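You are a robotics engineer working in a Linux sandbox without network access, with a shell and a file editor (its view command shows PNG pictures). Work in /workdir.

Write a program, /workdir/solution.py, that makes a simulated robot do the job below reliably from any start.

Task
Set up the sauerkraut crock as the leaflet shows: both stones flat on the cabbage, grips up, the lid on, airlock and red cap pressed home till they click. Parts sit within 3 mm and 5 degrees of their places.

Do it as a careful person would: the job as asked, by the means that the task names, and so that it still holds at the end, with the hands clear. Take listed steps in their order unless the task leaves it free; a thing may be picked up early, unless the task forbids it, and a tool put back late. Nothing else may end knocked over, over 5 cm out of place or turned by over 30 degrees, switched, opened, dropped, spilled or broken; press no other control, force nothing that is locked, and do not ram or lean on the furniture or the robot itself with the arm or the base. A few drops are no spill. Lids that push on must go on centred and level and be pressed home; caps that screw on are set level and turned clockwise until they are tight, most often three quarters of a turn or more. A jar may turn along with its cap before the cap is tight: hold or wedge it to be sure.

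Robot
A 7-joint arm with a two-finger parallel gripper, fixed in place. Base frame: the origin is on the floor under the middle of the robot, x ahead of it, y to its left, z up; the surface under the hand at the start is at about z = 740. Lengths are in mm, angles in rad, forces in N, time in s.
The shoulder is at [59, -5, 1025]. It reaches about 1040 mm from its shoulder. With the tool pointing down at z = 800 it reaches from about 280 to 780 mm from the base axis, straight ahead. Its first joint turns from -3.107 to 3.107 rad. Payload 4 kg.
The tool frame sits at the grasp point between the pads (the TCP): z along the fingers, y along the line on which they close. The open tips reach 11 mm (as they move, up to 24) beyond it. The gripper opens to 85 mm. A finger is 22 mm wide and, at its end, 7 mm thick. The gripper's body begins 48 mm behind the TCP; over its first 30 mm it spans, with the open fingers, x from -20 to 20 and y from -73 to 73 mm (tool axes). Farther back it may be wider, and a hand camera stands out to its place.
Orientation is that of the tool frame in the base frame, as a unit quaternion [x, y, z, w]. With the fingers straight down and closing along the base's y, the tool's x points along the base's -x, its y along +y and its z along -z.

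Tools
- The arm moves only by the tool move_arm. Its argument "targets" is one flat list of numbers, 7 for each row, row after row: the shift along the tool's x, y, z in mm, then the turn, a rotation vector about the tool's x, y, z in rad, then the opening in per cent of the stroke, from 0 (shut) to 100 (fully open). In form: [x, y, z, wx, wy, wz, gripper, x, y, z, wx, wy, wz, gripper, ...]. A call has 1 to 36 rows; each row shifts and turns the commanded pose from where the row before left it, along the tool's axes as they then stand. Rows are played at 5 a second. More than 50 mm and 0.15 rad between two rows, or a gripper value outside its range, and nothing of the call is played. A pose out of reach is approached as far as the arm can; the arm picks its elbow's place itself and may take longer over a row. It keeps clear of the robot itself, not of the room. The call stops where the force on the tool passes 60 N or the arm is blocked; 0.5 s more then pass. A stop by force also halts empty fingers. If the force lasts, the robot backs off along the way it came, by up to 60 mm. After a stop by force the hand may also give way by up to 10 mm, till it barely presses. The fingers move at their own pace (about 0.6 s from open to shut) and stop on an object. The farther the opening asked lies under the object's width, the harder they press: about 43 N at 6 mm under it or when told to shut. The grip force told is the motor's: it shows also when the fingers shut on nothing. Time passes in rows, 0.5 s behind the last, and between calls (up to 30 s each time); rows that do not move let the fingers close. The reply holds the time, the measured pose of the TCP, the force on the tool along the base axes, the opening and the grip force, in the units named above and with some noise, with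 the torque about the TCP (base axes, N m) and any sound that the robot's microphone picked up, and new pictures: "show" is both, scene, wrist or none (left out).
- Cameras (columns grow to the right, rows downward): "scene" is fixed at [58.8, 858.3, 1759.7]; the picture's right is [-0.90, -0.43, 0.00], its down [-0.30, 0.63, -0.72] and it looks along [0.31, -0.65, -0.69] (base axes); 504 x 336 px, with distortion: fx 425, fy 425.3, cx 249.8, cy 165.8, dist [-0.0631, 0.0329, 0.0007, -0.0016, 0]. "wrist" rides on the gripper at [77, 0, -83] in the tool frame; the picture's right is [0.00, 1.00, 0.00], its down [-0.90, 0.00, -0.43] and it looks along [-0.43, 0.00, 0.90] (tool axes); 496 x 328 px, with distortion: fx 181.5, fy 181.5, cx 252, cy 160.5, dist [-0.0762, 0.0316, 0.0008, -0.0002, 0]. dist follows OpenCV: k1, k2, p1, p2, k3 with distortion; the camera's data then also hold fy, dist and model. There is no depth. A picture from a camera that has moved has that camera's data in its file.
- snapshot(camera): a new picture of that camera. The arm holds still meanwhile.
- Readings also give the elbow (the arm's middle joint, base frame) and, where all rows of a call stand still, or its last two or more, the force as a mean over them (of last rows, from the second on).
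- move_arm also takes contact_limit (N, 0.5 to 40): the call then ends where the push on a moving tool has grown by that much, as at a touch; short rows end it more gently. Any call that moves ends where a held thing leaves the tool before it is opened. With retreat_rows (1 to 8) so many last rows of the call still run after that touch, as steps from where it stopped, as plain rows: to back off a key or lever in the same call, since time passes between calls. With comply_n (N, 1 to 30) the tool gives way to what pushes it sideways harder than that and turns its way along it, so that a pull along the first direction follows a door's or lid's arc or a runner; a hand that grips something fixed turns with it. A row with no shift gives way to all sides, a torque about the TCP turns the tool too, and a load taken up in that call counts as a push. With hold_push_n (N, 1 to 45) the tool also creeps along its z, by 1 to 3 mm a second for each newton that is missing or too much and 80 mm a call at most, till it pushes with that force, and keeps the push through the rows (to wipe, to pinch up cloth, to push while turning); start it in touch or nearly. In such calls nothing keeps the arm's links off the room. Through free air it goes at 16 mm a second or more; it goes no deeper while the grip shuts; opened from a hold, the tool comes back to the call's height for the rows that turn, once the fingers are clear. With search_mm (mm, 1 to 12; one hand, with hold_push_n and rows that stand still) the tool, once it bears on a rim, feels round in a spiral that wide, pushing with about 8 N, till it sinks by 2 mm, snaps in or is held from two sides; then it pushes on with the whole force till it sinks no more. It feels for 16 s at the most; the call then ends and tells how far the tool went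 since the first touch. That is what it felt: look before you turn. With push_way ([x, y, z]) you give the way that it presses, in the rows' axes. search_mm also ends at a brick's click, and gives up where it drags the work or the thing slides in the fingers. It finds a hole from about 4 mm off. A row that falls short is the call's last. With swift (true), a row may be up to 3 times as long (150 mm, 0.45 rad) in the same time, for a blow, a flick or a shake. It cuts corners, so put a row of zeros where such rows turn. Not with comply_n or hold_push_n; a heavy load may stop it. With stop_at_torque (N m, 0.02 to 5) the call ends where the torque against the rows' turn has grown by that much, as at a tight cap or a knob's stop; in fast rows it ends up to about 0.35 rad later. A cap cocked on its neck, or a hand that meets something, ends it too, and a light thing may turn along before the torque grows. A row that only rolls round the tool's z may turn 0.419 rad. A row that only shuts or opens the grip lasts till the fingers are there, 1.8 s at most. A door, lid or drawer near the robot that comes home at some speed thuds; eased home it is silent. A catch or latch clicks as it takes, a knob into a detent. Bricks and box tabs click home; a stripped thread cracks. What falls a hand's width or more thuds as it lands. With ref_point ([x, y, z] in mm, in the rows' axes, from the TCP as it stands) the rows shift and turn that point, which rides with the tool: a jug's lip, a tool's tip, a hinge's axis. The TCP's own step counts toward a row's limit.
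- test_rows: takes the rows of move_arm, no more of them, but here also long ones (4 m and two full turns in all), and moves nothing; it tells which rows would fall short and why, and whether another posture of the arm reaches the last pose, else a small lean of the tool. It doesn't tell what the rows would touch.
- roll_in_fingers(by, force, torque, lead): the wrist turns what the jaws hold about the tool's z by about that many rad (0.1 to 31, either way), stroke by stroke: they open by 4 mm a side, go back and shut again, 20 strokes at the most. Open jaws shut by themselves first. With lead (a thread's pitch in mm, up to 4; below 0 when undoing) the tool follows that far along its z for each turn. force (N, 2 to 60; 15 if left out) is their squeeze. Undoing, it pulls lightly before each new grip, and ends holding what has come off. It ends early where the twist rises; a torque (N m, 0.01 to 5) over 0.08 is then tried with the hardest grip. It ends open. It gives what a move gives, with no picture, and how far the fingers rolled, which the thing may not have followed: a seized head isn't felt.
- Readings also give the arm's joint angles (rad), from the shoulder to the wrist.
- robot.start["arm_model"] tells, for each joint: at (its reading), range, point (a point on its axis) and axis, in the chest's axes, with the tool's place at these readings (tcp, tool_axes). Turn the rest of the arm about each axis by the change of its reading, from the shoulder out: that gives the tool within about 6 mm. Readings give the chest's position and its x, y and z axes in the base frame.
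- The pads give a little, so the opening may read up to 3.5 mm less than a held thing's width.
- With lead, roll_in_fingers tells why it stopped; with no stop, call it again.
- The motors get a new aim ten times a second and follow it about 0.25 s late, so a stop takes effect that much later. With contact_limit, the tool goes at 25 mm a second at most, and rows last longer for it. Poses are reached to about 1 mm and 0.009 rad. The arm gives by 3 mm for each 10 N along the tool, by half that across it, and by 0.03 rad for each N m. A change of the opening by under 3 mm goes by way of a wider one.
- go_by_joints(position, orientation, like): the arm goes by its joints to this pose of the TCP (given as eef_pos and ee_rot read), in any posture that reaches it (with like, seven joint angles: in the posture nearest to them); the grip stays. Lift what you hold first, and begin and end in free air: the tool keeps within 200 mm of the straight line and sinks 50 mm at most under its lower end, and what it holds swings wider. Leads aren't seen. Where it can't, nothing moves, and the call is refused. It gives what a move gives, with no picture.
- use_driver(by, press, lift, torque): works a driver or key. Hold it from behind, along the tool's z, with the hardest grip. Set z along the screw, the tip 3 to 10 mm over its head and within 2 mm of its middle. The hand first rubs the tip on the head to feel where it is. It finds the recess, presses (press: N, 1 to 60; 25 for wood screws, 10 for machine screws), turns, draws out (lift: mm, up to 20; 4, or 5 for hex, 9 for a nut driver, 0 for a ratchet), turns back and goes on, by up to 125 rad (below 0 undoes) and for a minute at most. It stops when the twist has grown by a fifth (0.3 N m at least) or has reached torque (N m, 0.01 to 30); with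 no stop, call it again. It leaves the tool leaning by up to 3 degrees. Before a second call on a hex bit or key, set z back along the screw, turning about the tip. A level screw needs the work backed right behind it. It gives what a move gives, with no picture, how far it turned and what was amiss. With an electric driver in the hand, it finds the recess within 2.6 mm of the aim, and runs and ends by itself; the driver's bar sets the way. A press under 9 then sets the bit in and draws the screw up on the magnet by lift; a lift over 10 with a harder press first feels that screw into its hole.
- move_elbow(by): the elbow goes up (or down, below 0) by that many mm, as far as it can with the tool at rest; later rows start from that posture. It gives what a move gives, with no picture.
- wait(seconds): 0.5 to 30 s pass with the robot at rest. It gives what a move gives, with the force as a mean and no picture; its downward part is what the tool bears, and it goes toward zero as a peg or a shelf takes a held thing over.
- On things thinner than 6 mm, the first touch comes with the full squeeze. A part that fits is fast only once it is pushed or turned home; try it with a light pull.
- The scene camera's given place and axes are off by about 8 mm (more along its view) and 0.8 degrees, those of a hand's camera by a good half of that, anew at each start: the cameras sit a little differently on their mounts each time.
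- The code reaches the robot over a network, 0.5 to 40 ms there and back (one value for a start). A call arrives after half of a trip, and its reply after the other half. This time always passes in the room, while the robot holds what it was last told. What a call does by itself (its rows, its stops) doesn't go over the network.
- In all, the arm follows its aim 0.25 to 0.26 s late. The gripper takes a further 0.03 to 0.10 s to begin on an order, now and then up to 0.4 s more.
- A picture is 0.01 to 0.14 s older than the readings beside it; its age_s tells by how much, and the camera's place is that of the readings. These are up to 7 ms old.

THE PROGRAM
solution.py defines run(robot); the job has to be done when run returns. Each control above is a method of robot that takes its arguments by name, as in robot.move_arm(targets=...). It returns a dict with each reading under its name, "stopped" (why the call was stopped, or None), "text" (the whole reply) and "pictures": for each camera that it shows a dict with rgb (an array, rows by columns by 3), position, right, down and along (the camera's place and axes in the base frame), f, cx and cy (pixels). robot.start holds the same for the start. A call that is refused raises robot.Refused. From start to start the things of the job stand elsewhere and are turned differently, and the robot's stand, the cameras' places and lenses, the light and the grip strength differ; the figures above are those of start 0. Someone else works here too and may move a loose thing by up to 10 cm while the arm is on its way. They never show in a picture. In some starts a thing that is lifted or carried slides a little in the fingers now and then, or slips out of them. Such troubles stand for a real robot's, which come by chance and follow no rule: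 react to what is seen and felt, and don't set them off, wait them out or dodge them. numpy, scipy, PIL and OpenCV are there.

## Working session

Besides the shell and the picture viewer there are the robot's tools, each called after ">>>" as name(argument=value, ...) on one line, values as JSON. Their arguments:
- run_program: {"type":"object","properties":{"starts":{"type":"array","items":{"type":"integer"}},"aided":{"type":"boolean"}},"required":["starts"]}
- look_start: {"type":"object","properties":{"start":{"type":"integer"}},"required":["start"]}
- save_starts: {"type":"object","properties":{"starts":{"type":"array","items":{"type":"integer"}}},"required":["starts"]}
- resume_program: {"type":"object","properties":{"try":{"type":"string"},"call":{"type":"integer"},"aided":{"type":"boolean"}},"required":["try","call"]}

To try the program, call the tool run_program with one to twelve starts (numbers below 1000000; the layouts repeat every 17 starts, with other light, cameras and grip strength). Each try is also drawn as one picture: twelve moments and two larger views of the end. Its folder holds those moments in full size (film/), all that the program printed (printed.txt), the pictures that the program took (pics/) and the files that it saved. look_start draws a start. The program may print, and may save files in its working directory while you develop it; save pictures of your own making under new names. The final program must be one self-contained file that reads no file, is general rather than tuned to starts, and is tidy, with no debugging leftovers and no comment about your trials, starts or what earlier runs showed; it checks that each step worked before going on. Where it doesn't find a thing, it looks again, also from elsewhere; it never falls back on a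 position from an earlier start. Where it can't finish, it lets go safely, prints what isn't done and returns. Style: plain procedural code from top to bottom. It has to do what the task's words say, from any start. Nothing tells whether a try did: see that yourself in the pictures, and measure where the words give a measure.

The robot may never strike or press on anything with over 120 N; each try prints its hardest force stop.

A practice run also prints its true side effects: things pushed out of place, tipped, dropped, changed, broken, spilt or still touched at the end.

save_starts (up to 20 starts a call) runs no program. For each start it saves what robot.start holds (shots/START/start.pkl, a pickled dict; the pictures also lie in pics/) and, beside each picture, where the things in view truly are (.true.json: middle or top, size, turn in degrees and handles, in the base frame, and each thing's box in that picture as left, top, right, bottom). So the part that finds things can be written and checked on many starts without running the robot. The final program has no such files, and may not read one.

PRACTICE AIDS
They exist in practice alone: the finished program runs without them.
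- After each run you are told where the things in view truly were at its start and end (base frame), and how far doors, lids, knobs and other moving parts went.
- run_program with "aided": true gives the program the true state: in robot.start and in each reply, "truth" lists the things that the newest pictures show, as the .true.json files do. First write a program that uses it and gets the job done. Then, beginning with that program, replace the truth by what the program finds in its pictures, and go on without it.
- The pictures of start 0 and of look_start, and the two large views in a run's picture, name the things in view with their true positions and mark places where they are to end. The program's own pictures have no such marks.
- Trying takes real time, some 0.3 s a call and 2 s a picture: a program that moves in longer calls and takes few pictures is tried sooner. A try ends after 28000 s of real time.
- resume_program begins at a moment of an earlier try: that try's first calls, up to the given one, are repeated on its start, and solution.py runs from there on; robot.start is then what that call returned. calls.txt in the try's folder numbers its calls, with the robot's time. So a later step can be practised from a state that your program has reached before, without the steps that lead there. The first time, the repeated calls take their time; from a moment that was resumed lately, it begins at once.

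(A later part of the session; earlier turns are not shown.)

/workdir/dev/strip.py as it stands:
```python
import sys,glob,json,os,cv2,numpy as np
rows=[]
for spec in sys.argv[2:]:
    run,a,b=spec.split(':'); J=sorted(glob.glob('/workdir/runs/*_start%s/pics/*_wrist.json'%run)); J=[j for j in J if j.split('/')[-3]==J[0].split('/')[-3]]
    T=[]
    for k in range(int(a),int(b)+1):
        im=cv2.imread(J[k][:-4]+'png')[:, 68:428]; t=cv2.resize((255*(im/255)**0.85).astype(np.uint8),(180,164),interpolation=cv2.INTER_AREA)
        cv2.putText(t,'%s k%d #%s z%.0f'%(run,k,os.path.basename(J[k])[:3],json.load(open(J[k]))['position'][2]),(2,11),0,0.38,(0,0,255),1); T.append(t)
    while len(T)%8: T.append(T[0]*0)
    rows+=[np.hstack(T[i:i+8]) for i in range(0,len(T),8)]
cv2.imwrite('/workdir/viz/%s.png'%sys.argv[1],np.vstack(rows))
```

View /workdir/viz/z.png

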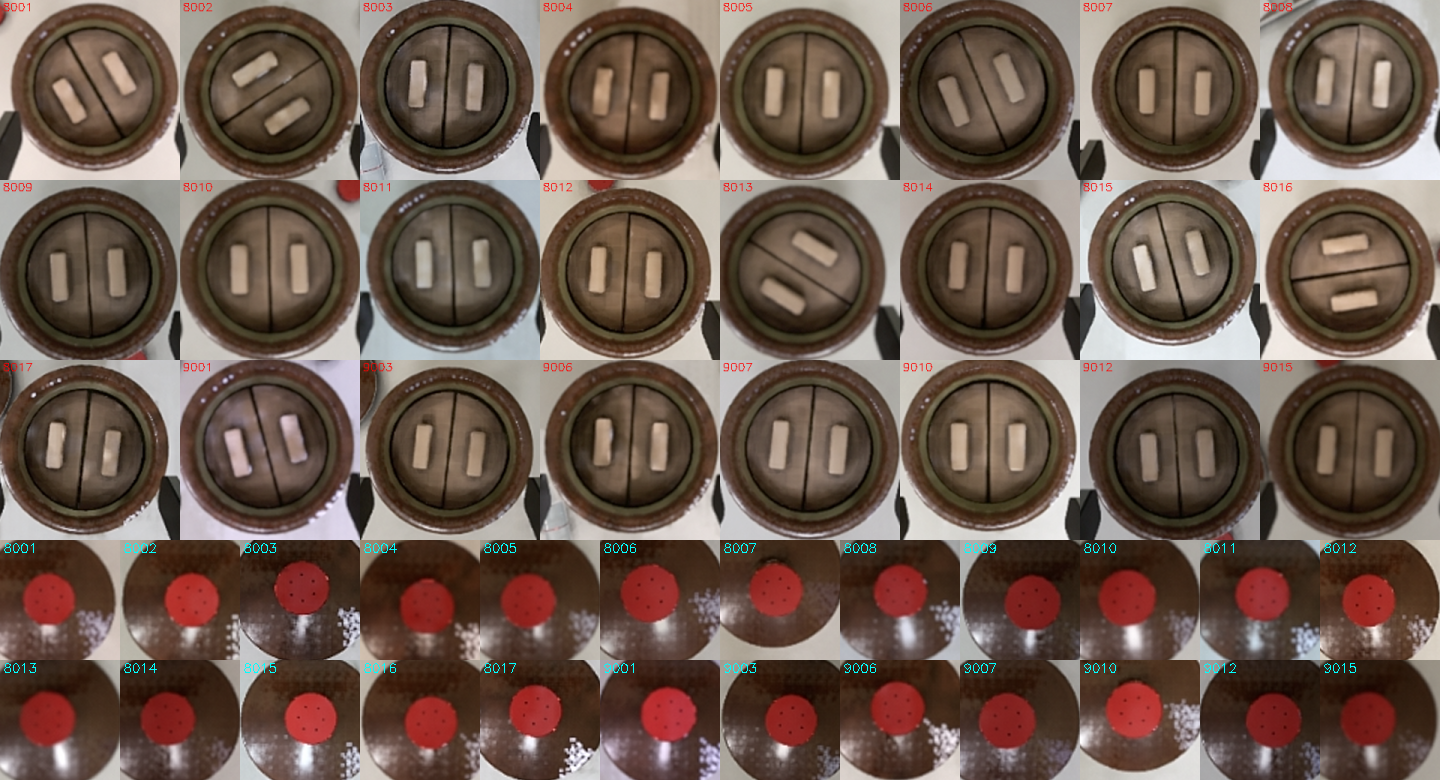

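```bash
cd /workdir && NOBUILD=1 python dev/strip.py z 8013:25:32 8014:26:33 8016:18:25 && python - <<'EOF'
import ast
s=open('/workdir/solution.py').read(); t=ast.parse(s)
names={n.id for n in ast.walk(t) if isinstance(n,ast.Name) and isinstance(n.ctx,ast.Load)}
defs=[n.name for n in t.body if isinstance(n,ast.FunctionDef)]+[x.id for n in t.body if isinstance(n,ast.Assign) for g in n.targets for x in ast.walk(g) if isinstance(x,ast.Name)]
print('unused:',[d for d in defs if d not in names and d!='run'])
EOF
cmp solution.py /tmp/final_unaided_g.py && cmp solution.py runs/061_start9015/solution.py && echo "solution.py is the tested file"
```

```text
unused: []
solution.py is the tested file
```

View /workdir/viz/z.png

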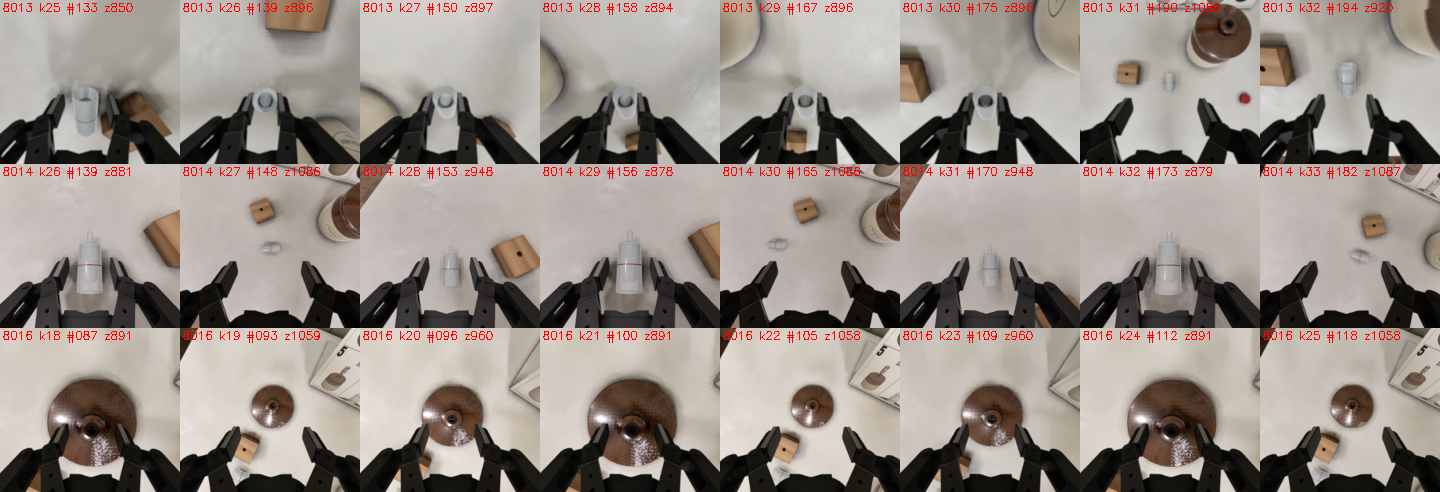

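```bash
cd /workdir && cmp solution.py runs/061_start9015/solution.py && echo "identical to last tested version" && python3 -c "import ast;ast.parse(open('solution.py').read());print('parses')" && wc -l solution.py && grep -nE "open\(|truth|pickle|imwrite|\.save\(" solution.py || echo "no file access or truth use found"
```

```text
identical to last tested version
parses
1546 solution.py
no file access or truth use found
```

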